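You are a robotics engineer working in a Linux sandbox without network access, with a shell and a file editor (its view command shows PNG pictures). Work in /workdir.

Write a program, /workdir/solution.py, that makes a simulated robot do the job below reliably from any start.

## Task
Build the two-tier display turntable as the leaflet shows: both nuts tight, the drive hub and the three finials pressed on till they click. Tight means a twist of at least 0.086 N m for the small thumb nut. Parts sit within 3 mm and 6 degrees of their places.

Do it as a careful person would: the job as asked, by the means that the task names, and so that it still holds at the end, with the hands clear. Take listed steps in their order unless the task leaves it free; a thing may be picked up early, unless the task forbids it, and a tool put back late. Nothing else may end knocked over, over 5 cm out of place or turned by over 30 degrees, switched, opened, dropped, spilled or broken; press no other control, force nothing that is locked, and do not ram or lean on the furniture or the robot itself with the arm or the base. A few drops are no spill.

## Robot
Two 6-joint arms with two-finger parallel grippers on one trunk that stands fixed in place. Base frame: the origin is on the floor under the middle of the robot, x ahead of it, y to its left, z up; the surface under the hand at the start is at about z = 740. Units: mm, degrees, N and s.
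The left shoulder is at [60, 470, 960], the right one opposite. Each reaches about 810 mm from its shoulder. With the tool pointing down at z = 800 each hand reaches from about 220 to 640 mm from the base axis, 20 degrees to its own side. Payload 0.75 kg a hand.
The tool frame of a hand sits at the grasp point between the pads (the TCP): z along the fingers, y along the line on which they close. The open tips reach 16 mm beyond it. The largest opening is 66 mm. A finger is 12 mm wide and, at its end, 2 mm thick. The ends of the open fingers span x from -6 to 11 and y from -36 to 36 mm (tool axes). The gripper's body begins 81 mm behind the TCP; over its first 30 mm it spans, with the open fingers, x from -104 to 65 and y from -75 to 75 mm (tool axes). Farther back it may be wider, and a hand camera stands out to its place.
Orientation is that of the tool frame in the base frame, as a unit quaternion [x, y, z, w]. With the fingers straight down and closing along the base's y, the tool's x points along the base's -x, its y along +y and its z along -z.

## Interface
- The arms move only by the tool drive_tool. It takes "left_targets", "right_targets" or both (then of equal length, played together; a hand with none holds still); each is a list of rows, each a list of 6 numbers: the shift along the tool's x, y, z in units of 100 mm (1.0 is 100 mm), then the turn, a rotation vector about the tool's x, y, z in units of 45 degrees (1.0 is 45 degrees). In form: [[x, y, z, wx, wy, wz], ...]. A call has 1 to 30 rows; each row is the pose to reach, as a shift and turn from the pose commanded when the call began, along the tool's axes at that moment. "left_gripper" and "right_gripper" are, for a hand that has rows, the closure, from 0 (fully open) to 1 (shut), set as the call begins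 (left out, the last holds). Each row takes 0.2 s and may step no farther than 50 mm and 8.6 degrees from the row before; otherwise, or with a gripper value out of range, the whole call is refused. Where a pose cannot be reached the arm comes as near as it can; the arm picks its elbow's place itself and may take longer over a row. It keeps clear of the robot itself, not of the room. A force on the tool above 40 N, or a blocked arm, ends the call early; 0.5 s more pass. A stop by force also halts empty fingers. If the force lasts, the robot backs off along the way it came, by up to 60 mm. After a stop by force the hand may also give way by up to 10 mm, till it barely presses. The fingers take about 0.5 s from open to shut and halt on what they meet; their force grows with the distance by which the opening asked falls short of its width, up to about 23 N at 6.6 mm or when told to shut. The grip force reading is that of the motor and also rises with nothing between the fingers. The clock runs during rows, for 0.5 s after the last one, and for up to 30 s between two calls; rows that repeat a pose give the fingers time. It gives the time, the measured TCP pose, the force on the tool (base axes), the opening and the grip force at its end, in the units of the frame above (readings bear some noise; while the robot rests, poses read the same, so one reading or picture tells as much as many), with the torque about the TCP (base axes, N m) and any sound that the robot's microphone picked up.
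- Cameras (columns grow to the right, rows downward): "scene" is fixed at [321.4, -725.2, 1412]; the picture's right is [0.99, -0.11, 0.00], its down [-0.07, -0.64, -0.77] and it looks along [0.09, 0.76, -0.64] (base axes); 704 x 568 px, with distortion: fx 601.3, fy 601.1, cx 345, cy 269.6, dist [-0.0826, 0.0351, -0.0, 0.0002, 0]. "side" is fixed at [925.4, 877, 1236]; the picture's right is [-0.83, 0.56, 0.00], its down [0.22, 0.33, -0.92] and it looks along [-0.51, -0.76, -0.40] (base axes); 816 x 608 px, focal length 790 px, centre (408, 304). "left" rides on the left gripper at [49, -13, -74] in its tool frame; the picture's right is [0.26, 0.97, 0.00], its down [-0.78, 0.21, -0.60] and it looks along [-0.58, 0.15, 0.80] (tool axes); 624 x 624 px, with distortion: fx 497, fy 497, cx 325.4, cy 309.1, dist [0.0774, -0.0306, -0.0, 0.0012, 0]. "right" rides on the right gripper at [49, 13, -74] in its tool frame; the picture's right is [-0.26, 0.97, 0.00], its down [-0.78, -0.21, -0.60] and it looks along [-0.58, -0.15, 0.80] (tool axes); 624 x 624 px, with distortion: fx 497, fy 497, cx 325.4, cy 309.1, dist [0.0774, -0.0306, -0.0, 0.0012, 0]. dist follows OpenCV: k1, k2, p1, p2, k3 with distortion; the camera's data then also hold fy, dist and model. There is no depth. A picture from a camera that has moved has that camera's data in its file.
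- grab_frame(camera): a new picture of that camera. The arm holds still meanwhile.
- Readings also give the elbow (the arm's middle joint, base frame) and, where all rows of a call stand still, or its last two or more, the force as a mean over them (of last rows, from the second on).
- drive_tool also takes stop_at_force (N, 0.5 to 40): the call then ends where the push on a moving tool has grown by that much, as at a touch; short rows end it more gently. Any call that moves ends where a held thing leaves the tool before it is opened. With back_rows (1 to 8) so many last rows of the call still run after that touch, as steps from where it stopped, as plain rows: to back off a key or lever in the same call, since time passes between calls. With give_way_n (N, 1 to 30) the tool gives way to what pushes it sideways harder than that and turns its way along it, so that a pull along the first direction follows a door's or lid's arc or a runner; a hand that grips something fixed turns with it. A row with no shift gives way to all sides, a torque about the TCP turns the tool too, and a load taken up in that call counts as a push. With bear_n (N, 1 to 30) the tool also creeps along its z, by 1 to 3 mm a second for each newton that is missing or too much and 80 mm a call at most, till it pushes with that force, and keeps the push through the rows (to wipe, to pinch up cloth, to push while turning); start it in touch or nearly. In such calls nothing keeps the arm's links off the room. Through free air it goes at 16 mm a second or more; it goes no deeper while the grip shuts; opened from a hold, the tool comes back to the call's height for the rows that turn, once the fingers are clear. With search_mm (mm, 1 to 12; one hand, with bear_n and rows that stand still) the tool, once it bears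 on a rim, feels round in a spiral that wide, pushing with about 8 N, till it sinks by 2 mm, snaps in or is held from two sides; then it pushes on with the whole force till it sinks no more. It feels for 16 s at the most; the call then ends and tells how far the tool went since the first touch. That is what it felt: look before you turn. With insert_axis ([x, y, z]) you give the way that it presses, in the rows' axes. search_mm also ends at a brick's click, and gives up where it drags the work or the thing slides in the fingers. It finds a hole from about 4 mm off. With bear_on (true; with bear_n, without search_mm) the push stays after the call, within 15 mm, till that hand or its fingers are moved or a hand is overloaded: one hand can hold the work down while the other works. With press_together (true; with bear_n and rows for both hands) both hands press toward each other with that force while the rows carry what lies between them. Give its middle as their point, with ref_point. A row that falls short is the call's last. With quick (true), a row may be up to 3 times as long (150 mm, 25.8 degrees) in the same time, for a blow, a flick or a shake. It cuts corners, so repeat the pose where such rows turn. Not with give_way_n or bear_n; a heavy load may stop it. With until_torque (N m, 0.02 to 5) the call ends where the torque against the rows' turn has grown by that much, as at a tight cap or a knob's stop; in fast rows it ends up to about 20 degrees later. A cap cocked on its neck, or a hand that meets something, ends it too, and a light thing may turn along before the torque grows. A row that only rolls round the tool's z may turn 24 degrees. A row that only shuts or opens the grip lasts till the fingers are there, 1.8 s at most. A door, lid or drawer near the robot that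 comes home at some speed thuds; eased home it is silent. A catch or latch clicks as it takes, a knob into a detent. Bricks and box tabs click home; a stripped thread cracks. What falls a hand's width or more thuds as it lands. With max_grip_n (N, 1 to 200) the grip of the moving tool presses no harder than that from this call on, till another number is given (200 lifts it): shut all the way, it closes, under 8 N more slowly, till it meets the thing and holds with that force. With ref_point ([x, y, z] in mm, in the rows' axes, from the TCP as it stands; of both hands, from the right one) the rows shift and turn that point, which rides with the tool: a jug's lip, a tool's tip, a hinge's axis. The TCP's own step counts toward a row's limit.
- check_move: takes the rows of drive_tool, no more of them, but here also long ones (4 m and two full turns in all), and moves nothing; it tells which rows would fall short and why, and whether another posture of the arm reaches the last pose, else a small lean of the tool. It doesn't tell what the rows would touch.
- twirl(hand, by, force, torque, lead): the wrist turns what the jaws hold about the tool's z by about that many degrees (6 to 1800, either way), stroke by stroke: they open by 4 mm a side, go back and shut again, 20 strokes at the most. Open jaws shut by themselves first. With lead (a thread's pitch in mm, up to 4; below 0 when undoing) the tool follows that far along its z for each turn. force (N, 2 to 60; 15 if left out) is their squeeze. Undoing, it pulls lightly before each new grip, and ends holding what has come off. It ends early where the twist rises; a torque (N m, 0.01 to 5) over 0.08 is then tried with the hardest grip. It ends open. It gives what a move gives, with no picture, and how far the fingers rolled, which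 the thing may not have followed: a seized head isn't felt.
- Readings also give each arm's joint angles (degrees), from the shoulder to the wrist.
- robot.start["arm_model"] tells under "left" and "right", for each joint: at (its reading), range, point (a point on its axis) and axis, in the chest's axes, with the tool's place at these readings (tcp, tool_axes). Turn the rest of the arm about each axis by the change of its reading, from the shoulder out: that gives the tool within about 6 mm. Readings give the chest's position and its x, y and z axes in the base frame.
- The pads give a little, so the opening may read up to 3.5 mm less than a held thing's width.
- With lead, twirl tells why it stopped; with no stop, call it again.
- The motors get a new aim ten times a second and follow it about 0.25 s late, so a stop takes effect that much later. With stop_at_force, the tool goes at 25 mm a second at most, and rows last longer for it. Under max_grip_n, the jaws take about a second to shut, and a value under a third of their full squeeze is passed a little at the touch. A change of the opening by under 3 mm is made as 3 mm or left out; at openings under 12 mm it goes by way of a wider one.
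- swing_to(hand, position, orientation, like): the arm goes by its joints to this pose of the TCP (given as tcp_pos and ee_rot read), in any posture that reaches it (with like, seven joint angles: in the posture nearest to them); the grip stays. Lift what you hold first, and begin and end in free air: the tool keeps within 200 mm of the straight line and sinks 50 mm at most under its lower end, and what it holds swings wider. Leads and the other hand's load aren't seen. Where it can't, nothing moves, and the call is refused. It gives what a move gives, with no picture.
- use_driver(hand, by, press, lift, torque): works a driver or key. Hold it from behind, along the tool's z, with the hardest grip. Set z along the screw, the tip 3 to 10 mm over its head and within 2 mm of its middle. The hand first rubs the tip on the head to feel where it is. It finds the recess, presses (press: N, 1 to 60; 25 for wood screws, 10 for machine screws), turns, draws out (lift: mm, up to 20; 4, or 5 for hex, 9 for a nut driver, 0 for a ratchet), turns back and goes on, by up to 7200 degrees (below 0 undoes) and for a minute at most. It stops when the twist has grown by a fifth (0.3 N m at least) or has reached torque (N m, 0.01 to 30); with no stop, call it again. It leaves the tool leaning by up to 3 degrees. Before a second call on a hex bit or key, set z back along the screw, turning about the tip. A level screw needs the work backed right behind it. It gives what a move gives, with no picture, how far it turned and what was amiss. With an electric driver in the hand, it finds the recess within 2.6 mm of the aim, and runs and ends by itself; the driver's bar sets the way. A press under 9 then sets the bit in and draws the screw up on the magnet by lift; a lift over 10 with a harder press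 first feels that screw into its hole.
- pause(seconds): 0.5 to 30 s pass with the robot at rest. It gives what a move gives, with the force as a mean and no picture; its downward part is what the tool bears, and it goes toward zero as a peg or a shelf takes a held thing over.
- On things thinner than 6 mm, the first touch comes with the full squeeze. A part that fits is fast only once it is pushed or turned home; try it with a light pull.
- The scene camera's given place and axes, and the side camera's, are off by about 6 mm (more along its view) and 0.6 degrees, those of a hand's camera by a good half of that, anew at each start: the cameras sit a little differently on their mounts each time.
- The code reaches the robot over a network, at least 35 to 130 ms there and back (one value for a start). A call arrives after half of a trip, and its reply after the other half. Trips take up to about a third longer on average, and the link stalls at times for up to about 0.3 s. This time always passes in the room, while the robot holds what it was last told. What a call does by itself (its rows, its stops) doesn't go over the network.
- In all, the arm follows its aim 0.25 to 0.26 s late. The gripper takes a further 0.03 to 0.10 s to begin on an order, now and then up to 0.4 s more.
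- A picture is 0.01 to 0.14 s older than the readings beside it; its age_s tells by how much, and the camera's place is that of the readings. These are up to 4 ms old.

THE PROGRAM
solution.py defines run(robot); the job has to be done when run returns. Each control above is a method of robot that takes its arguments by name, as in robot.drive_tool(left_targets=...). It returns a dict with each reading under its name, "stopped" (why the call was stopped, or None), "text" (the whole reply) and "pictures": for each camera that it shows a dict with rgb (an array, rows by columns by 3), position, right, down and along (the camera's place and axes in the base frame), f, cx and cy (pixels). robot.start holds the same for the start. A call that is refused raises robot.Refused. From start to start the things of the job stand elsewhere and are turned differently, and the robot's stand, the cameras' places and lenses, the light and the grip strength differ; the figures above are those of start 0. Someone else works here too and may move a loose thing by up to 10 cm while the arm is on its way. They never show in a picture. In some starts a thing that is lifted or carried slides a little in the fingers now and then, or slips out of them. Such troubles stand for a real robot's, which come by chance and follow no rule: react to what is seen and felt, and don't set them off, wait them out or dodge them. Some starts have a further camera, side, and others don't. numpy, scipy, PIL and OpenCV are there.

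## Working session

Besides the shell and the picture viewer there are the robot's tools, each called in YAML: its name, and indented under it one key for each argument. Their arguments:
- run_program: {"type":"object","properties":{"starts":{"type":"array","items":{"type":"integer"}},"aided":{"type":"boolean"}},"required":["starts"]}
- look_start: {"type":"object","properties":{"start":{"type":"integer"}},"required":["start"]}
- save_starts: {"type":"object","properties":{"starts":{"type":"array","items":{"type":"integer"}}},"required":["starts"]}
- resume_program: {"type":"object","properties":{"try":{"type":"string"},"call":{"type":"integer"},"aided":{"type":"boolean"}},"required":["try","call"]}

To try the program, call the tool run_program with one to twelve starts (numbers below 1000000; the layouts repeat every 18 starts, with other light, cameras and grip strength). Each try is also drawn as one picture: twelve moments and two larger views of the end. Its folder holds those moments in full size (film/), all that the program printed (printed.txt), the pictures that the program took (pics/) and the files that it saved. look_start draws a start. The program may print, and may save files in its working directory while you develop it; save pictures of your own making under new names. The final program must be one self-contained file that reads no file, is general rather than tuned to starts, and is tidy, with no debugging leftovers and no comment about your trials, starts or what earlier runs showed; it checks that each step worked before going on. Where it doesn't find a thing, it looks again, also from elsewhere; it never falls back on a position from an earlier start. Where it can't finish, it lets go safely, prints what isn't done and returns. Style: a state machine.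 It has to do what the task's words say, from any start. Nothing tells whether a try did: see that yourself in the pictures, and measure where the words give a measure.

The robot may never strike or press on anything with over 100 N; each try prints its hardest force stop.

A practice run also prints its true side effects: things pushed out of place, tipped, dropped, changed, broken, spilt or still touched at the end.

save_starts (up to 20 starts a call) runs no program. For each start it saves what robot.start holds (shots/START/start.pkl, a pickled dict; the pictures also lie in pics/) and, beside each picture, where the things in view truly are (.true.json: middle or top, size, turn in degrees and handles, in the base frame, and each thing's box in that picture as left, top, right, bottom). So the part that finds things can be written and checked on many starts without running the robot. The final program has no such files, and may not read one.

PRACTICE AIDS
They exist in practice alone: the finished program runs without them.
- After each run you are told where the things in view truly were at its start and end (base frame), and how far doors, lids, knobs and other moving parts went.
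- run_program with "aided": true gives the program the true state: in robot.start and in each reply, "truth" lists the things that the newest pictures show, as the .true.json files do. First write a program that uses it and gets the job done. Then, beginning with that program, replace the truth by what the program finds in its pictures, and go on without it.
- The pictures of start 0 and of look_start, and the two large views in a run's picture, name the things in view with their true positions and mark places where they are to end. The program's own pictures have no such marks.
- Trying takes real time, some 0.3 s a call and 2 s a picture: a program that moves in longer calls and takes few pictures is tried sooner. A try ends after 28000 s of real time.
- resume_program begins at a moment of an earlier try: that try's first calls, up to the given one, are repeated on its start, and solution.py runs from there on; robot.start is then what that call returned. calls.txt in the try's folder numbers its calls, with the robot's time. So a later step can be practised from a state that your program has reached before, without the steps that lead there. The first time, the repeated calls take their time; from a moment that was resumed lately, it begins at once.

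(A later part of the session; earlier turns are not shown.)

```bash
cd /workdir && cat src/g_world.py src/j_scene.py
```

```text
from f_arm import *  # dev

# ---------------------------------------------------------------------------
# What stands where, as a list of things and as a map of heights
# ---------------------------------------------------------------------------

MAP_CORNER, MAP_SIZE = np.array([-100, -900]), np.array([1100, 1800])
STAND_FRONT, STAND_TOP, STRAY_HEIGHT = 200, 912.0, 36.0
# In the base's frame: the mat, its bars (middle and half size), the area where parts can lie, and the leaflet.
MAT_HALF_SIZE = np.array([205, 430])
BARS = [(102, 0, 6, 57), (-102, 0, 6, 57), (0, 102, 57, 6), (0, -102, 57, 6),
        (40, 200, 61, 6), (40, 290, 61, 6), (105, -280, 45, 6), (105, -340, 45, 6)]
WORK_AREA, LEAFLET_FOOT, LEAFLET_HALF_WIDTH = np.array([[-250, -520], [270, 560]]), 228, 260


class Slot:
    """A place for a part, fixed to a parent thing (or None: on the mat); final ones belong to the build."""

    def __init__(self, kind, parent, offset, entry, final=True):
        self.kind, self.parent, self.offset, self.entry, self.final = kind, parent, offset, entry, final

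    @property
    def leeway(self):
        """How high above its place a part may seem to stand and still be in it."""
        return STANDS_PROUD.get(self.kind, min(2.6, self.entry - 3.5))

    @property
    def pose(self):
        return self.offset if self.parent is None else self.parent.pose @ self.offset


class Thing:
    """A part or a fixture at a pose, with the slot in which it sits and those that it offers."""

    def __init__(self, kind, pose):
        self.kind, self.pose, self.slot, self.mapped = kind, pose, None, None
        self.slots = [Slot(part, self, offset, entry) for part, parent, offsets, entry in STEPS
                      if parent is kind for offset in offsets]
        self.fast, self.vague, self.assessed = False, False, None

    def rests_on(self, other):
        return self is other or bool(self.slot and self.slot.parent and self.slot.parent.rests_on(other))

    @property
    def centre(self):
        return apply(self.pose, self.kind.shape.centre)

    @property
    def bottom(self):
        return apply(self.pose, self.kind.shape.corners)[:, 2].min()

    @property
    def body(self):
        return self.kind.shape, self.pose

    def relief(self):
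        """The map cells around the thing, and its height over each."""
        if self.mapped is None or self.mapped[0] is not self.pose:
            corners = apply(self.pose, self.kind.shape.corners)[:, :2] - MAP_CORNER
            low, high = (np.clip(c, 0, MAP_SIZE).astype(int) for c in (corners.min(0), corners.max(0) + 2))
            x, y = np.mgrid[low[0]:high[0], low[1]:high[1]] + MAP_CORNER[:, None, None]
            eye = self.centre + 2e4 * UP
            rays = unit(np.c_[x.ravel(), y.ravel(), np.full(x.size, self.centre[2])] - eye)
            distance = self.kind.shape.cast(apply(inv(self.pose), eye), rays @ self.pose[:3, :3])[0]
            heights = np.maximum(eye[2] + distance * rays[:, 2], 0).reshape(x.shape)
            self.mapped = self.pose, np.s_[low[0]:high[0], low[1]:high[1]], heights
        return self.mapped[1:]


class Ground:
    """The fixed surroundings: the robot's stand and, once the base is known, the mat and what lies beyond it."""

    def __init__(self, base=None):
        self.base = base
        self.floor = TABLE_TOP + MAT if base is None else base[2, 3] - PLATE
        self.map = np.full(MAP_SIZE, self.floor, np.float32)
        if base is not None:
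            cells = np.moveaxis(np.indices(MAP_SIZE), 0, -1) + MAP_CORNER
            x, y = np.moveaxis(self.local(cells), -1, 0)
            self.map[self.inset(cells) < -6] -= MAT
            for a, b, length, width in BARS:
                self.map[(np.abs(x - a) < length) & (np.abs(y - b) < width)] += PLATE
            self.map += np.clip(1.6 * (x - LEAFLET_FOOT), 0, 250) * (np.abs(y) < LEAFLET_HALF_WIDTH)
            self.map[(y < WORK_AREA[0, 1] - 140) | (y > WORK_AREA[1, 1] + 140)] = STAND_TOP
        self.map[:STAND_FRONT - MAP_CORNER[0]] = STAND_TOP

    def local(self, points):
        return (points[..., :2] - self.base[:2, 3]) @ self.base[:2, :2]

    def inset(self, points):
        """How far points lie inside the mat's edge."""
        return (MAT_HALF_SIZE - np.abs(self.local(points))).min(-1)

    def within(self, point, margin=0):
        """The nearest point of the mat's level that lies so far inside the work area."""
        return apply(self.base, [*np.clip(self.local(point), WORK_AREA[0] + margin, WORK_AREA[1] - margin), -PLATE])

    def covers(self, point):
        return norm((self.within(point) - point)[:2]) < 1


class Heights:
    """The height of the scene over each square millimetre, also with all things grown sideways."""

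    def __init__(self, things, ground, hollow=None):
        self.map, self.floor = ground.map.copy(), ground.floor
        if hollow is not None:
            centre = np.clip(hollow.centre[:2] - MAP_CORNER, 0, MAP_SIZE - 1).astype(int)
            level = min(self.map[tuple(centre)], self.floor)
            disc = cv2.circle(np.zeros(MAP_SIZE, np.uint8), centre[::-1].tolist(), 50, 1, -1)
            self.map[(disc > 0) & (self.map == np.float32(level))] = min(hollow.bottom, level)
        for thing in things:
            cells, heights = thing.relief()
            self.map[cells] = np.maximum(self.map[cells], heights)
        self.grown = {0: self.map}
        self.lowest_view = self.floor + (70 if things else 125)

    def under(self, points, margin=0):
        if margin not in self.grown:
            disc = cv2.getStructuringElement(cv2.MORPH_ELLIPSE if margin < 9 else cv2.MORPH_RECT,
                                             (2 * margin + 1,) * 2)
            self.grown[margin] = cv2.dilate(self.map, disc)
        cell = np.clip(points[..., :2] - MAP_CORNER + 0.5, 0, MAP_SIZE - 1).astype(int)
        return self.grown[margin][cell[..., 0], cell[..., 1]]

    def gap(self, poses, points, margin):
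        """For each pose, how far the lowest of some points stays above the grown scene."""
        points = points @ poses[..., :3, :3].swapaxes(-1, -2) + poses[..., None, :3, 3]
        return (points[..., 2] - self.under(points, margin)).min(-1)

    def free_spots(self, radius):
        """The points of a grid that have nothing standing within a radius."""
        room = cv2.distanceTransform(np.uint8(self.map < self.floor + 1), cv2.DIST_L2, 5)
        return 5 * np.argwhere(room[::5, ::5] > radius) + MAP_CORNER

    def hand_gap(self, poses, opening, spare=0):
        tips, fingers, body = hand_points(round(opening))
        return np.minimum.reduce([self.gap(poses, tips, 1 + spare), self.gap(poses, fingers, 3 + spare) - 1,
                                  self.gap(poses, body, 6 + spare) - 3])


def route(arm, goal, heights, opening, load=None):
    """Joint angles that lead to a pose over everything in the way; load are points of a held part."""
    start, end = np.clip(arm.q, JOINT_LOW, JOINT_HIGH), arm.joints(goal)

    def raised(q, height):
        pose = arm.tool(q)
        pose[2, 3] = max(pose[2, 3], height)
        inward = unit((arm.shoulder - pose[:3, 3]) * [1, 1, 0])
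        for _ in range(40):
            if arm.joints(pose)[2] >= JOINT_LOW[2]:
                break
            pose[:3, 3] += 2 * inward
        return np.clip(arm.joints(pose), JOINT_LOW, JOINT_HIGH)

    def gaps(qs):
        poses = arm.tool(qs)
        lowest_parts = TIP[None] if load is None else load
        depth = (poses[:, 2, :3] @ lowest_parts.T).min(1) + poses[:, 2, 3] - heights.floor
        return np.minimum.reduce([heights.hand_gap(poses, opening, 12), heights.gap(poses, lowest_parts, 13),
                                  depth - STRAY_HEIGHT + 10])

    lowest = min(arm.pose[2, 3], goal[2, 3])
    for height in np.arange(lowest, 1100, 12):
        corners = [raised(start, height), raised(end, height)]
        if gaps(np.linspace(*corners, 50)).min() > 14:
            break
    return corners + [end]


def viewpoints(arm, target, distance, heights):
    """The reachable tool poses from which the camera looks at a point from that far."""
    poses = np.array([rz(a) @ ry(b) @ TOOL_DOWN for a in range(0, 360, 15) for b in range(-40, 41, 8)])
    poses[:, :3, 3] = target - poses[:, :3, :3] @ apply(arm.mount, distance * UP)
    poses = poses[(arm.room(poses) > 4) & (poses[:, 2, 3] > heights.lowest_view)]
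    sight = apply(arm.mount, np.outer(np.linspace(0, 0.7 * distance, 12), UP))
    clear = (heights.hand_gap(poses, FULL_OPENING, 12) > 14) & (heights.gap(poses, sight, 13) > 10)
    return poses[clear]


def slant(arm, poses):
    """The angle between the camera's axis and the vertical."""
    return np.degrees(np.arccos(np.clip(-poses[..., 2, :3] @ arm.mount[:3, 2], -1, 1)))
from i_spot import *  # dev

# ---------------------------------------------------------------------------
# What is known of the table
# ---------------------------------------------------------------------------

PARTS = (MOTOR, NUT, HUB, BRACKET, ROLLER, PLATTER, PILLAR, TIER, FINIAL)


class Scene:
    """The things that were found, those that were lost from the build, false sightings, and grasps that failed."""

    def __init__(self):
        self.ground, self.things, self.lost, self.phantoms, self.failures = Ground(), [], [], [], []

    @property
    def floor(self):
        return self.ground.floor

    def all(self, kind):
        return [thing for thing in self.things if thing.kind is kind]

    def missing(self):
        return [kind for kind in PARTS if len(self.all(kind)) < kind.count]

    def loose(self, *kinds):
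        return [thing for thing in self.things if thing.kind in kinds and thing.slot is None]

    def placed(self, kind):
        return [thing for thing in self.all(kind) if thing.slot]

    def bears(self, thing):
        return any(other.slot and other.slot.parent is thing for other in self.things)

    def open_slots(self, kind):
        filled = [thing.slot for thing in self.things]
        return [slot for thing in self.things if thing.slot for slot in thing.slots
                if slot.kind is kind and slot not in filled]

    def empty_seats(self, kind, without=None):
        """The slots of the empty fixtures for a kind of part."""
        seat, inside, _ = SEATS.get(kind, (None,) * 3)
        return [Slot(kind, fixture, inside, 13, False) for fixture in self.all(seat)
                if not self.taken(kind, fixture.pose @ inside, without)]

    def fixture_of(self, thing):
        """The fixture in which a part is laid out, or None."""
        return next((slot.parent for slot in self.empty_seats(thing.kind, thing)
                     if np.less(thing.kind.miss(thing.pose, slot.pose), (3, 8)).all()), None)

    def move(self, thing, pose):
        """Gives a thing a new pose; what sits on it goes along."""
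        for other in self.things:
            if other.slot and other.slot.parent is thing:
                self.move(other, pose @ inv(thing.pose) @ other.pose)
        thing.pose = pose

    def heights(self, *without):
        """The map of heights without some things. Lost parts stay in it until they are found."""
        self.lost = [thing for thing in self.lost if thing.kind in self.missing()]
        return Heights([thing for thing in self.things + self.lost if thing not in without], self.ground, *without[:1])

    def ahead(self, kind):
        """This scene with the build as it will stand when a kind of part has its turn."""
        future = copy(self)
        future.things = list(self.things)
        for earlier in PARTS[:PARTS.index(kind)]:
            for slot in future.open_slots(earlier):
                future.things.append(Thing(earlier, slot.pose))
                future.things[-1].slot = slot
        return future

    def around(self, view, point, radius, without=()):
        """The bodies that may hide something near a point, or lie close behind it."""
        ray = unit(point - view.pose[:3, 3])
        return [thing.body for thing in self.things if thing not in without
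                and norm(np.cross(thing.centre - point, ray)) < thing.kind.shape.radius + radius]

    def level_at(self, view, uv):
        """The level of the surface on which a small part lies that shows at these pixels."""
        for kind, top, radius in ((TIER, 4.9, 66), (PLATTER, 5, 90), (BASE, 0, 95)):
            for thing in self.all(kind):
                spot = apply(inv(thing.pose), view.on_level(uv, thing.pose[2, 3] + top + 8))[:2]
                if np.linalg.norm(spot, np.inf if kind is BASE else 2) < radius:
                    return apply(thing.pose, [*spot, top])[2]
        return self.floor - MAT * (self.ground.inset(view.on_level(uv, self.floor + 4)) < 0)

    def add(self, kind, pose, vague=False):
        if kind in SEATED:
            kind = SEATED[kind]
            seat, inside, _ = SEATS[kind]
            if not any(norm(thing.pose[:2, 3] - pose[:2, 3]) < 10 for thing in self.all(seat)):
                self.things.append(Thing(seat, pose))
            pose = pose @ inside
        self.things.append(Thing(kind, pose))
        self.things[-1].vague = vague
        log('found', kind.name, 'VAGUE' * vague, self.things[-1].centre.round(), to_twist(pose)[3:].round())  # dev

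    def forget(self, thing):
        self.lost += [other for other in self.things if other.rests_on(thing) and other.slot]
        self.things = [other for other in self.things if not other.rests_on(thing)]

    def scan(self, fresh, views, lenient):
        """Looks for the missing parts in the fresh ones of some views; if lenient, faint sightings count too."""
        for kind in self.missing():
            for slot in self.open_slots(kind) + self.empty_seats(kind):
                fit = confirm(views, kind, slot.pose, self.around(views[-1], slot.pose[:3, 3], 50))
                if fit.score > kind.faint + 0.12 and kind in self.missing() and not self.taken(kind, fit.pose):
                    self.add(kind, fit.pose)
                    if slot.final:
                        self.seat(self.things[-1], slot)
        for kind in (PLATTER, TIER):
            for level in [self.floor + 10] + [slot.pose[2, 3] for slot in self.open_slots(kind)]:
                sighting = find_large(fresh, kind, level) if kind in self.missing() else None
                if sighting and self.ground.covers(sighting[1].pose[:3, 3]):
                    self.add(kind, sighting[1].pose)
        faint = []
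        for colour, view in product(PATCH_AREAS, fresh):
            faint += self.scan_view(view, views, colour) if self.wanted(colour) else []
        for _, kind, pose in sorted(faint, key=lambda option: -option[0]) if lenient else ():
            refuted = sum(norm(spot[:2] - apply(pose, kind.shape.centre)[:2]) < 12 for spot in self.phantoms) > 1
            if SEATED.get(kind, kind) in self.missing() and not self.taken(kind, pose) and not refuted:
                self.add(kind, pose, True)

    def wanted(self, colour):
        return [kind for kind in SMALL_KINDS if kind.colour == colour and SEATED.get(kind, kind) in self.missing()]

    def coloured(self, colour):
        alike = {'grey', 'steel'} if colour in ('grey', 'steel') else {colour}
        return [thing.body for thing in self.things if alike.intersection(thing.kind.shape.colours)]

    def scan_view(self, view, views, colour):
        """Adds the parts of a colour that show well in a view, and tells those that show faintly."""
        faint, mask = [], view.uncovered(self.coloured(colour), 3)
        for uv in patches(view, colour, lambda uv: self.level_at(view, uv) + 30, mask):
            level, options = self.level_at(view, uv), []
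            others = self.around(view, view.on_level(uv, level + 15), 50)
            on_mat = level == self.floor and self.ground.inset(view.on_level(uv, level + 10)) > 10
            for kind in [kind for kind in SMALL_KINDS if kind.colour == colour]:
                for number, fit in enumerate(identify(view, kind, lambda z: view.on_level(uv, level + z), others)):
                    if fit.score > 0.2 and not self.taken(kind, fit.pose) and self.ground.covers(fit.pose[:3, 3]):
                        fit = confirm(views, kind, fit.pose, others, 0.7 if on_mat else 10)
                        usual = number == 0 and kind not in SEATS
                        options.append((fit.rank * (1 if usual else 0.8), kind, fit, usual))
            if not options:
                continue
            _, kind, fit, usual = max(options, key=lambda option: option[0])
            if fit.score > 0.2: log('  patch', view.number, [(k.name, round(float(f.score), 2), round(float(r), 2)) for r, k, f, _ in options], fit.pose[:3, 3].round())  # dev
            if fit.score > 0.5 and fit.rank > 0.36 and kind in self.wanted(colour):
                self.add(kind, fit.pose, not (usual and on_mat))
            elif fit.score > 0.26:
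                faint.append((fit.score, kind, fit.pose))
        return faint

    def study(self, views, thing):
        """Works out anew, from close views, which small part a thing is and how it lies; tells whether one shows."""
        self.things.remove(thing)
        colour, options = thing.kind.colour, []
        others = [other.body for other in self.things
                  if norm(other.centre - thing.centre) < other.kind.shape.radius + 90]
        point = triangulate(views, colour, apply(thing.pose, thing.kind.shape.painted), self.coloured(colour))
        guesses = [(kind, fit.pose) for kind, view in product(self.wanted(colour), views)
                   for fit in identify(view, kind, lambda z: point, others)]
        guesses.append((thing.kind, thing.pose))
        for kind, pose in guesses + [(kind, pose @ PILLAR_UPENDED) for kind, pose in guesses if kind is PILLAR]:
            for tilt, weight in ((0.7, 1), (15, 0.85)):
                fit = confirm(views, kind, confirm(views, kind, pose, others, tilt).pose, others, reach=0)
                if fit.score > kind.faint and not self.taken(kind, fit.pose):
                    options.append((fit.rank * weight * (0.8 if kind in SEATS else 1), kind, fit.pose))
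        log('study', thing.kind.name, thing.centre.round(), point.round(), [(k.name, round(float(r), 2), round(angle_between(p[:3, 2], UP))) for r, k, p in sorted(options, key=lambda o: -o[0])[:6]])  # dev
        if options:
            self.add(*max(options, key=lambda option: option[0])[1:])
            for view in views: show(view, [self.things[-1].body] + others, f'study{view.number}')  # dev
        return bool(options)

    def relocate(self, view, thing):
        """Refines the pose of a loose part from a close view; tells whether it shows there."""
        fixture = self.fixture_of(thing)
        _, inside, kind = SEATS[thing.kind] if fixture else (None, np.eye(4), thing.kind)
        pose, others = (fixture or thing).pose, self.around(view, thing.centre, kind.shape.radius + 8, [thing, fixture])
        if kind in (PLATTER, TIER):
            fit = fit_large(view, kind, pose, 30, others)
        else:
            for seen in (view, view.shrunk(1.6 / view.scale_at(thing.centre))):
                fits = [refine(seen, kind, pose, reach, others, 8 if kind is MOTOR else 1.5) for reach in (0, 2, 7)]
                fit = max(fits, key=lambda fit: fit.score)
                if fit.score > kind.faint:
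                    break
        show(view, [(kind.shape, fit.pose)] + others, f'relocate {kind.name} {fit.score:.2f}')  # dev
        log('relocate', kind.name, round(fit.score, 2), fit.count, to_twist(inv(pose) @ kind.nearest(fit.pose, pose)))  # dev
        if fit.score < kind.faint * (0.6 if kind.miss(fit.pose, pose)[0] < 1.5 else 1):
            return False
        thing.pose = thing.kind.nearest(fit.pose @ inside, thing.pose)
        if fixture:
            fixture.pose = fit.pose
        return True

    def stack(self, root, without):
        """A thing with all that is fast on it as one shape, and the bodies that may hide it."""
        members = [thing for thing in self.things
                   if thing is root or thing.fast and thing.rests_on(root) and thing is not without]
        others = [thing.body for thing in self.things
                  if thing not in members and (thing.slot or thing is without or thing.kind in (PLATTER, TIER))]
        return Group([(thing.kind.shape, inv(root.pose) @ thing.pose) for thing in members]), others

    def anchor(self, view, root, without=None):
        """Refines the pose of the platter or the base under a thing, with all that is on it.

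        Tells whether it shows where it should; None if too little of it is in view.
        """
        while root and root.slot and root.kind not in (BASE, PLATTER):
            root = root.slot.parent
        if root is None:
            return None
        group, others = self.stack(root, without)
        small = view.shrunk(2.2 / view.scale_at((without or root).centre))
        prior = root.slot.pose @ flattened(inv(root.slot.pose) @ root.pose) if root.slot else root.pose
        best = fit_near(small, group, prior, 1.0 if root.slot else 0.2, others)
        if root.kind is PLATTER:
            yaw = best_yaw(view, group, best.pose, others, 16)
            if yaw:
                self.move(root, best.pose @ rz(yaw))
                best = fit_near(small, group, root.pose, 1.0, self.stack(root, without)[1])
        elif best.score < 0.45:
            best = max(best, find_moved(small, group, prior, others), key=lambda fit: fit.score)
        show(view, [(group, best.pose)] + others, f'anchor {best.score:.2f}')  # dev
        log('anchor', root.kind.name, round(best.score, 2), best.count, to_twist(inv(prior) @ best.pose))  # dev
        if best.score < 0.4 or best.count < 40:
            return None if best.count < 40 else False
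        if root.kind is BASE and norm((best.pose - root.pose)[:2, 3]) > 3:
            change = flattened(best.pose) @ inv(flattened(root.pose))
            for thing in self.things:
                if not thing.slot and thing is not without:
                    thing.pose = change @ thing.pose
            self.ground = Ground(change @ self.ground.base)
        self.move(root, best.pose)
        return True

    def gauge(self, view, thing, slot):
        """Measures a part that should stand in a slot, or straight above it; tells whether it shows there."""
        kind, others = thing.kind, self.around(view, thing.centre, thing.kind.shape.radius + 8, [thing])
        seat = kind.nearest(slot.pose, thing.pose)
        if kind in (HUB, PLATTER, TIER):
            seat = seat @ rz(heading((inv(seat) @ thing.pose)[:, 0]))
        small = view.shrunk((2.2 if kind in (PLATTER, TIER) else 3.5) / view.scale_at(thing.centre))
        heights = {0, *(max(round((thing.pose - seat)[2, 3] + change), 0) for change in (-2, 0, 2))}
        fits = [small.fit(kind.shape, start, doubt(start, [0.5, 0.5, 8, 1.5, 1.5, 3]), (3, 2, 1.3), others)
                for start in [shift(z=z) @ seat for z in heights] + [seat @ PILLAR_UPENDED] * (kind is PILLAR)]
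        if kind is PILLAR: log('  ends', [round(fit.score, 2) for fit in fits])  # dev
        fit = max(fits, key=lambda fit: fit.score + 0.02 * fit.pose[:3, 2] @ seat[:3, 2])
        score = fit.score * overlap(view, kind, fit.pose, others)**0.7
        show(view, [(kind.shape, fit.pose)] + others, f'gauge {kind.name} {score:.2f}')  # dev
        log('gauge', kind.name, round(score, 2), fit.count, (fit.pose - seat)[:3, 3], to_twist(inv(kind.nearest(slot.pose, fit.pose)) @ fit.pose)[3:])  # dev
        if score > kind.faint:
            thing.pose = fit.pose
        return score > kind.faint

    def seat(self, thing, slot):
        """Takes a part as placed if it sits in a slot; tells whether it does."""
        kind = thing.kind
        offset = inv(slot.pose) @ kind.nearest(thing.pose, slot.pose)
        aside, height = norm((thing.pose - slot.pose)[:2, 3]), (slot.pose @ offset - slot.pose)[2, 3]
        lean = angle_between(offset[:3, 2], UP)
        turned = kind not in (HUB, PLATTER) and abs(heading(offset[:, 0])) > 5
        if aside > 2.5 or height > slot.leeway or lean > 1 + 80 / kind.shape.radius or turned:
            return False
        thing.slot, thing.fast = slot, thing.fast or kind not in STANDS_PROUD
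        thing.pose = shift(z=0 if thing.fast else max(height, 0)) @ slot.pose @ flattened(offset)
        return True

    def verify(self, view, thing):
        """Whether a view shows a part sitting in its slot."""
        before = thing.pose
        if self.gauge(view, thing, thing.slot) and self.seat(thing, thing.slot):
            return True
        thing.pose = before
        return False

    def taken(self, kind, pose, without=None):
        """Whether a known part already stands there."""
        centre = apply(pose, kind.shape.centre)
        return any(thing.kind in PARTS and thing.kind.shape.clearance(apply(inv(thing.pose), [centre]))[0] < 3
                   for thing in self.things if thing is not without)
```

```bash
cd /workdir && cat src/d_parts.py
```

```text
from c_view import *  # dev

# ---------------------------------------------------------------------------
# The kit: the shape of each part, how it can lie, and how it can be held
# ---------------------------------------------------------------------------

TABLE_TOP, MAT, PLATE = 740.0, 9.0, 11.5
MOTOR_AT, STUD_SPAN, STUD_TOP = -14.05, 28.85, 30.15
SOCKET_RADIUS, PILLAR_RADIUS = 68.1, 52.15
TOOL_DOWN = np.diag([-1.0, 1.0, -1.0, 1.0])
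TIP = np.array([2.6, 0.0, 16.0])


def polar(r, angle):
    return r * np.cos(np.radians(angle)), r * np.sin(np.radians(angle))


def base_shape():
    s, outline = Shape(2.5), []
    for k in range(4):
        corner = rz(90 * k) @ shift(82.7, 82.7)
        s.circle(12.3, 0, corner, 0, 90)
        s.line(*apply(rz(90 * k), [(95, -82.7, 0), (95, 82.7, 0)]))
        outline += [apply(corner, (*polar(12.3, a), 0))[:2] for a in (0, 30, 60, 90)]
    s.prism(outline, -PLATE, 0, edges=False)
    wall = [(0, 0), (0, 6.73), (4, 7.93), (4, 0), (1.2, 7.93)]
    for k in range(4):
        for i, (a, b) in enumerate([(12.4, 9.4), (9.4, 12.4)] * 2):
            at = rz(45 + 90 * k) @ shift(SOCKET_RADIUS) @ rz(90 * i)
            s.solid(apply(at, [(a + x, side * (b + x), z) for x, z in wall for side in (-1, 1)]), 'grey')
            for x, z in wall[:4]:
                s.line(*apply(at, [(a + x, -b - x, z), (a + x, b + x, z)]))
            s.line(*apply(at, [(a + 4, b + 4, 0), (a + 4, b + 4, 7.93)]))
    at, angles = shift(0, MOTOR_AT), np.linspace(-52.7, 232.7, 13)
    for a, b in zip(angles, angles[1:]):
        s.prism([polar(25.85, a), polar(30.9, a), polar(30.9, b), polar(25.85, b)], 0, 7.7, 'grey', at, False)
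    for z in (0, 7.7):
        for r in (25.3, 30.9):
            s.circle(r, z, at, angles[0], angles[-1])
        for a in angles[[0, -1]]:
            s.line(*apply(at, [(*polar(25.3, a), z), (*polar(30.9, a), z)]))
    for side in (-1, 1):
        s.lathe([(3.4, 0), (3.4, 18.64)], None, at @ shift(side * STUD_SPAN), [1])
        s.lathe([(2.03, 18.64), (2.03, 28.4), (1.0, STUD_TOP)], None, at @ shift(side * STUD_SPAN), [2])
    return s


def motor_shape():
    s = Shape(2)
    s.lathe([(24.67, 0), (24.67, 18.74)], 'green')
    s.lathe([(19.7, 18.74), (19.7, 18.94)], rims=[1])
    ear = [(21, -8.7), (32.45, -5), (33.6, -2.5), (33.6, 2.5), (32.45, 5), (21, 8.7)]
    for at in (rz(0), rz(180)):
        s.circle(2.24, 19, at @ shift(STUD_SPAN))
        s.prism(ear, 18.2, 19, None, at, False)
        for a, b in zip(ear, ear[1:]):
            s.line(*apply(at, [(*a, 19), (*b, 19)]))
    s.lathe([(4.56, 18.74), (4.56, 23.3)], None, shift(0, -MOTOR_AT))
    s.lathe([(3.03, 23.3), (3.03, 34.1), (2.3, 34.9)], None, shift(0, -MOTOR_AT), [1])
    s.box(-13.57, 13.57, -29.7, -21.5, 0.3, 18.4)
    s.box(-11.8, 11.8, -40.15, -29.7, 3.4, 17.7)
    for side in (-1, 1):
        s.box(side * 3.2, side * 8, -47.1, -40.15, 10.1, 10.9)
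    return s


def nut_shape():
    s = Shape(1.0)
    s.lathe([(7.33, 0), (7.55, 0.4), (7.55, 11.4), (7.33, 11.8)], 'brass', rims=[0, 3])
    for z in (0, 11.8):
        s.circle(2.5, z)
    return s


def hub_shape():
    s = Shape(1.2)
    s.lathe([(14.04, 0), (14.04, 9.35)], 'red')
    s.lathe([(5, 9.35), (5, 13.6), (4, 14.64)], 'red', rims=[0, 2])
    s.circle(3.2, 0)
    for k in range(3):
        rib = [(-3, 9.35), (3, 9.35), (3, 11.3), (0.86, 14.63), (-0.86, 14.63), (-3, 11.3)]
        s.prism(rib, 3, 13.8, 'red', rz(120 * k + 90) @ rx(90))
    return s


def fork_shape(block, slot, top, colour):
    """Two slotted walls that take a roller's axle, which lies along x."""
    s = Shape(1.5)
    if block:
        s.box(-12, 12, -9, 9, 0, block, colour)
    for x in (-12, 6):
        s.box(x, x + 6, -9, 9, block, slot, colour)
        for side in (-1, 1):
            prong = np.array([(2.8, slot), (9, slot), (9, top), (4.8, top), (2.8, top - 2)]) * [side, 1]
            s.prism(prong, x, x + 6, colour, rz(90) @ rx(90))
    return s


def roller_shape(s, at=np.eye(4)):
    s.lathe([(10.9, -5), (12, -3.9), (12, 3.9), (10.9, 5)], 'orange', at, [0, 3])
    s.lathe([(8.85, -5.1), (8.85, 5.1)], None, at)
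    s.lathe([(2.5, -11.6), (2.5, 11.6)], None, at)
    return s


def platter_shape():
    s = Shape(2.5)
    s.lathe([(90, 0), (90, 5)], 'grey')
    s.lathe([(14.9, 5), (14.9, 24.1)], 'grey')
    s.lathe([(19.7, -7), (19.7, 0)], 'grey', rims=[0])
    for k in range(3):
        at = rz(120 * k) @ shift(PILLAR_RADIUS)
        s.lathe([(9, 5), (9, 19.3)], 'grey', at, [1])
        s.circle(4.9, 19.3, at)
    return s


def pillar_shape(s, body, top):
    s.lathe([(3.5, 0), (4.5, 1), (4.5, 13.3)], body, rims=[0])
    s.lathe([(8, 63.6), (8, 63.8)], top, rims=[1])
    s.lathe([(3.97, 63.8), (3.97, 75.1), (2.55, 77.75)], top, rims=[0, 2])
    s.circle(8, 13.3)
    s.spacing *= 4 if body else 1
    s.lathe([(8, 13.3), (8, 63.6)], body, rims=[])
    return s


def holder_shape():
    s = Shape(1.5)
    s.lathe([(12.4, 0), (12.4, 13)])
    return s


def cradle_shape():
    return fork_shape(0, 10.85, 18.4, None)


def tier_shape():
    s = Shape(2.5)
    s.lathe([(66, 0), (66, 4.9)], 'grey')
    s.lathe([(16, 4.9), (16, 19.7)], 'grey')
    for k in range(3):
        s.circle(4.35, 4.9, rz(120 * k) @ shift(PILLAR_RADIUS))
    return s


def finial_shape():
    s = Shape(1.0)
    s.lathe([(8.96, 0), (8.96, 10)], 'brass', rims=[0])
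    s.ball(8.96, 10, 'brass')
    s.circle(4, 0)
    return s


def finger_solids(width):
    blade = [(8.38, 0.0, 15.76), (-1.37, -0.14, 15.41), (8.19, 1.56, 16.32), (-1.37, 1.5, 15.61),
             (14.46, 15.62, -15.27), (-21.68, 5.58, -40.1), (-22, 22, -40), (21, 5, -40), (19, 26, -40)]
    root = [(x, y, z) for x, z in ((20, -36), (27.5, -43), (29, -52), (20, -66), (-22, -66), (-24, -40))
            for y in (4, 28)]
    return [(np.array(solid) + [0, width / 2, 0]) * [1, side, 1] for side in (-1, 1) for solid in (blade, root)]


@lru_cache(maxsize=None)
def finger_shape(width):
    s = Shape()
    for k, solid in enumerate(finger_solids(width)):
        s.solid(solid, 'black')
        for a, b in ((0, 1), (1, 5), (2, 4)) if k % 2 == 0 else ():
            s.line(solid[a], solid[b])
    return s.close()


@lru_cache(maxsize=None)
def hand_points(width):
    """Points on the finger tips, on the rest of the fingers, and on the gripper's body and cameras."""
    rings = []
    for s in (0, 0.05, 0.11, 0.18, 0.26, 0.36, 0.48, 0.62, 0.8, 1.0, 1.25):
        blade = finger_solids(width)[2]
        ring = blade[[0, 2, 3, 1]] * (1 - s) + blade[[7, 8, 6, 5]] * s
        ring[1, 1] += 4 * min(s, max(1 - s, 0))
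        ring = np.concatenate([np.linspace(ring[i - 1], ring[i], 2 + int(4 * s), False) for i in range(4)])
        rings.append(np.r_[ring, ring * [1, -1, 1]])
    rail = [(x, y, z) for x, z in ((-18, -98), (-18, -77), (-6, -77), (6, -77), (18, -77), (18, -98))
            for y in np.linspace(-75, 75, 13)]
    outline = [(-110, -118), (-102, -97), (-89, -103), (-76, -109), (-62, -115), (-50, -117), (-38, -87), (-28, -87),
               (31, -85), (44, -82), (56, -73), (65, -84)]
    cameras = [(x, y, z) for x, z in outline for y in np.linspace(-24, 24, 5)]
    wrist = [(*polar(36, angle), z) for angle in range(0, 360, 30) for z in range(-215, -120, 18)]
    body = rail + cameras + wrist
    return np.concatenate(rings[:5]), np.concatenate(rings[5:]), np.array(body, float)


class Grasp:
    """The tool's pose in a part's frame, and the part's width between the fingers."""

    def __init__(self, centre, closing, pitch, depth, width, cost, tip):
        self.pose = shift(*centre) @ rz(closing) @ ry(pitch) @ TOOL_DOWN @ shift(*(depth * UP - tip))
        self.width, self.cost = width, cost

    def clears(self, shape):
        tips, fingers, body = (apply(self.pose, points) for points in hand_points(round(self.width + 2)))
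        return shape.clearance(np.r_[tips, fingers]).min() > 0.3 and shape.clearance(body).min() > 6


def grasps(centre, closings, depths, width, leans=(0, 180), tip=TIP):
    pitches = [p for p in (*range(-50, 51, 5), *range(60, 301, 15)) if leans[0] <= abs(wrap(p)) <= leans[1]]
    return [Grasp(centre, closing, pitch, depth, width, cost, tip)
            for closing in closings for pitch in pitches for cost, depth in enumerate(depths)]


class Kind:
    """One kind of part.

    period is the turn about z that leaves it the same (0: any), and flip is another such turn.
    faint is the least score of a fit that still counts as seeing it.
    """

    def __init__(self, name, shape, colour, period, rests=(), holds=(), flip=None, count=1, mass=0.02):
        self.name, self.shape, self.colour, self.period = name, shape.close(), colour, period
        self.count, self.mass, self.skin = count, mass, np.r_[shape.corners, shape.edges[::3, :3]]
        self.faint = 0.25 if colour in ('grey', 'steel') else 0.32
        self.grasps = [grasp for grasp in holds if grasp.clears(shape)]
        self.rests = [shift(z=-apply(r, shape.corners)[:, 2].min()) @ r for r in (np.eye(4), *rests)]
        self.flips = [np.eye(4)] + ([] if flip is None else [flip])
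        self.symmetries = np.array([f @ rz(a) for f in self.flips for a in np.arange(0, 360, period or 15)])

    def nearest(self, pose, other):
        """Of the poses that look the same as pose, the one that is turned least from other."""
        options = []
        for flip in self.flips:
            m = (inv(pose @ flip) @ other)[:2, :2]
            angle = heading((m[0, 0] + m[1, 1], m[1, 0] - m[0, 1]))
            options.append(pose @ flip @ rz(angle - wrap(angle, self.period) if self.period else angle))
        return max(options, key=lambda option: (option[:3, :3] * other[:3, :3]).sum())

    def miss(self, pose, goal):
        """How far a pose is from a goal, in mm and in degrees."""
        pose, centre = self.nearest(pose, goal), self.shape.centre
        return norm(apply(pose, centre) - apply(goal, centre)), norm(to_twist(inv(goal) @ pose)[3:])


BASE = Kind('base', base_shape(), None, 360)
CRADLE = Kind('cradle', cradle_shape(), None, 180)
HOLDER = Kind('holder', holder_shape(), None, 0)
MOTOR = Kind('motor', motor_shape(), 'green', 360, [rx(-162), ry(80), ry(-80), rx(-90)],
             grasps((0, 0, 14), (52, -52, 128, -128), (4, 2), 49.3), mass=0.09)
NUT = Kind('nut', nut_shape(), 'brass', 0, [ry(90)], grasps((0, 0, 5.9), [0], (2.5, 1), 15.1, tip=TIP * [0.3, 1, 1]),
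           flip=shift(z=11.8) @ rx(180), count=2)
HUB = Kind('hub', hub_shape(), 'red', 120, [rx(180), ry(90)],
           grasps((0, 0, 5), range(0, 120, 15), (2.5, 1), 28.1))
# A finger lies across a bracket's open side at a slant, as an upright one can jam between the two walls.
BRACKET = Kind('bracket', fork_shape(15.8, 27.4, 35, 'blue'), 'blue', 180, [rx(90), ry(90), rx(180)],
               grasps((0, 0, 18), [90], (5, 2), 24) + grasps((0, 0, 14), [0], (3, 0), 18, (20, 180)), count=4)
ROLLER = Kind('roller', roller_shape(Shape()), 'orange', 0, [ry(90), ry(38.5)], grasps((0, 0, 0), [0], (5, 3), 24),
              flip=rx(180), count=4)
PLATTER = Kind('platter', platter_shape(), 'grey', 120, [],
               grasps((0, 0, 13), range(0, 120, 15), (5, 2), 30, (0, 50)), mass=0.2)
PILLAR = Kind('pillar', pillar_shape(Shape(), 'steel', 'steel'), 'steel', 0, [ry(90)],
              grasps((0, 0, 50), [0], (5, 2), 16), count=3)
TIER = Kind('tier', tier_shape(), 'grey', 120, [],
            grasps((0, 0, 11), range(0, 120, 15), (3.5, 1), 32, (0, 50)), mass=0.09)
FINIAL = Kind('finial', finial_shape(), 'brass', 0, [ry(90)], grasps((0, 0, 6), [0], (3, 1), 17.9), count=3)
ROLLER.rests, PILLAR.rests = ROLLER.rests[1:], PILLAR.rests[1:]
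IN_CRADLE, PILLAR_UPENDED = shift(z=13.35) @ ry(90), shift(z=77.1) @ rx(180)
CRADLED = Kind('cradled', roller_shape(cradle_shape(), IN_CRADLE), 'orange', 180)
STANDING = Kind('standing', pillar_shape(holder_shape(), None, 'grey'), 'grey', 0)

# Parts that are laid out in a fixture: the fixture, the part's pose in it, and the two of them together.
SEATS = {ROLLER: (CRADLE, IN_CRADLE, CRADLED), PILLAR: (HOLDER, np.eye(4), STANDING)}
SEATED = {together: kind for kind, (_, _, together) in SEATS.items()}

# The leaflet's steps: a kind of part, the kind that it goes on, its places there, and how high above them it enters.
STEPS = [(MOTOR, BASE, [shift(0, MOTOR_AT, 0.5)], 11.5),
         (NUT, BASE, [shift(side * STUD_SPAN, MOTOR_AT, 19.5) for side in (-1, 1)], 10.7),
         (HUB, MOTOR, [shift(0, -MOTOR_AT, 25.4)], 9.5),
         (BRACKET, BASE, [rz(45 + 90 * k) @ shift(SOCKET_RADIUS) for k in range(4)], 8.0),
         (ROLLER, BRACKET, [shift(z=29.9) @ ry(90)], 14.0),
         (PLATTER, HUB, [shift(z=16.0) @ rz(-30)], 5.6),
         (PILLAR, PLATTER, [rz(120 * k) @ shift(PILLAR_RADIUS, 0, 6) for k in range(3)], 13.5),
         (TIER, PLATTER, [shift(z=69.8)], 14.0),
         (FINIAL, TIER, [rz(120 * k) @ shift(PILLAR_RADIUS, 0, 4.9) for k in range(3)], 9.4)]

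# How high above its place a part may rest until it is screwed or pressed home.
STANDS_PROUD = {NUT: 7.5, HUB: 4.0, FINIAL: 4.0}
```

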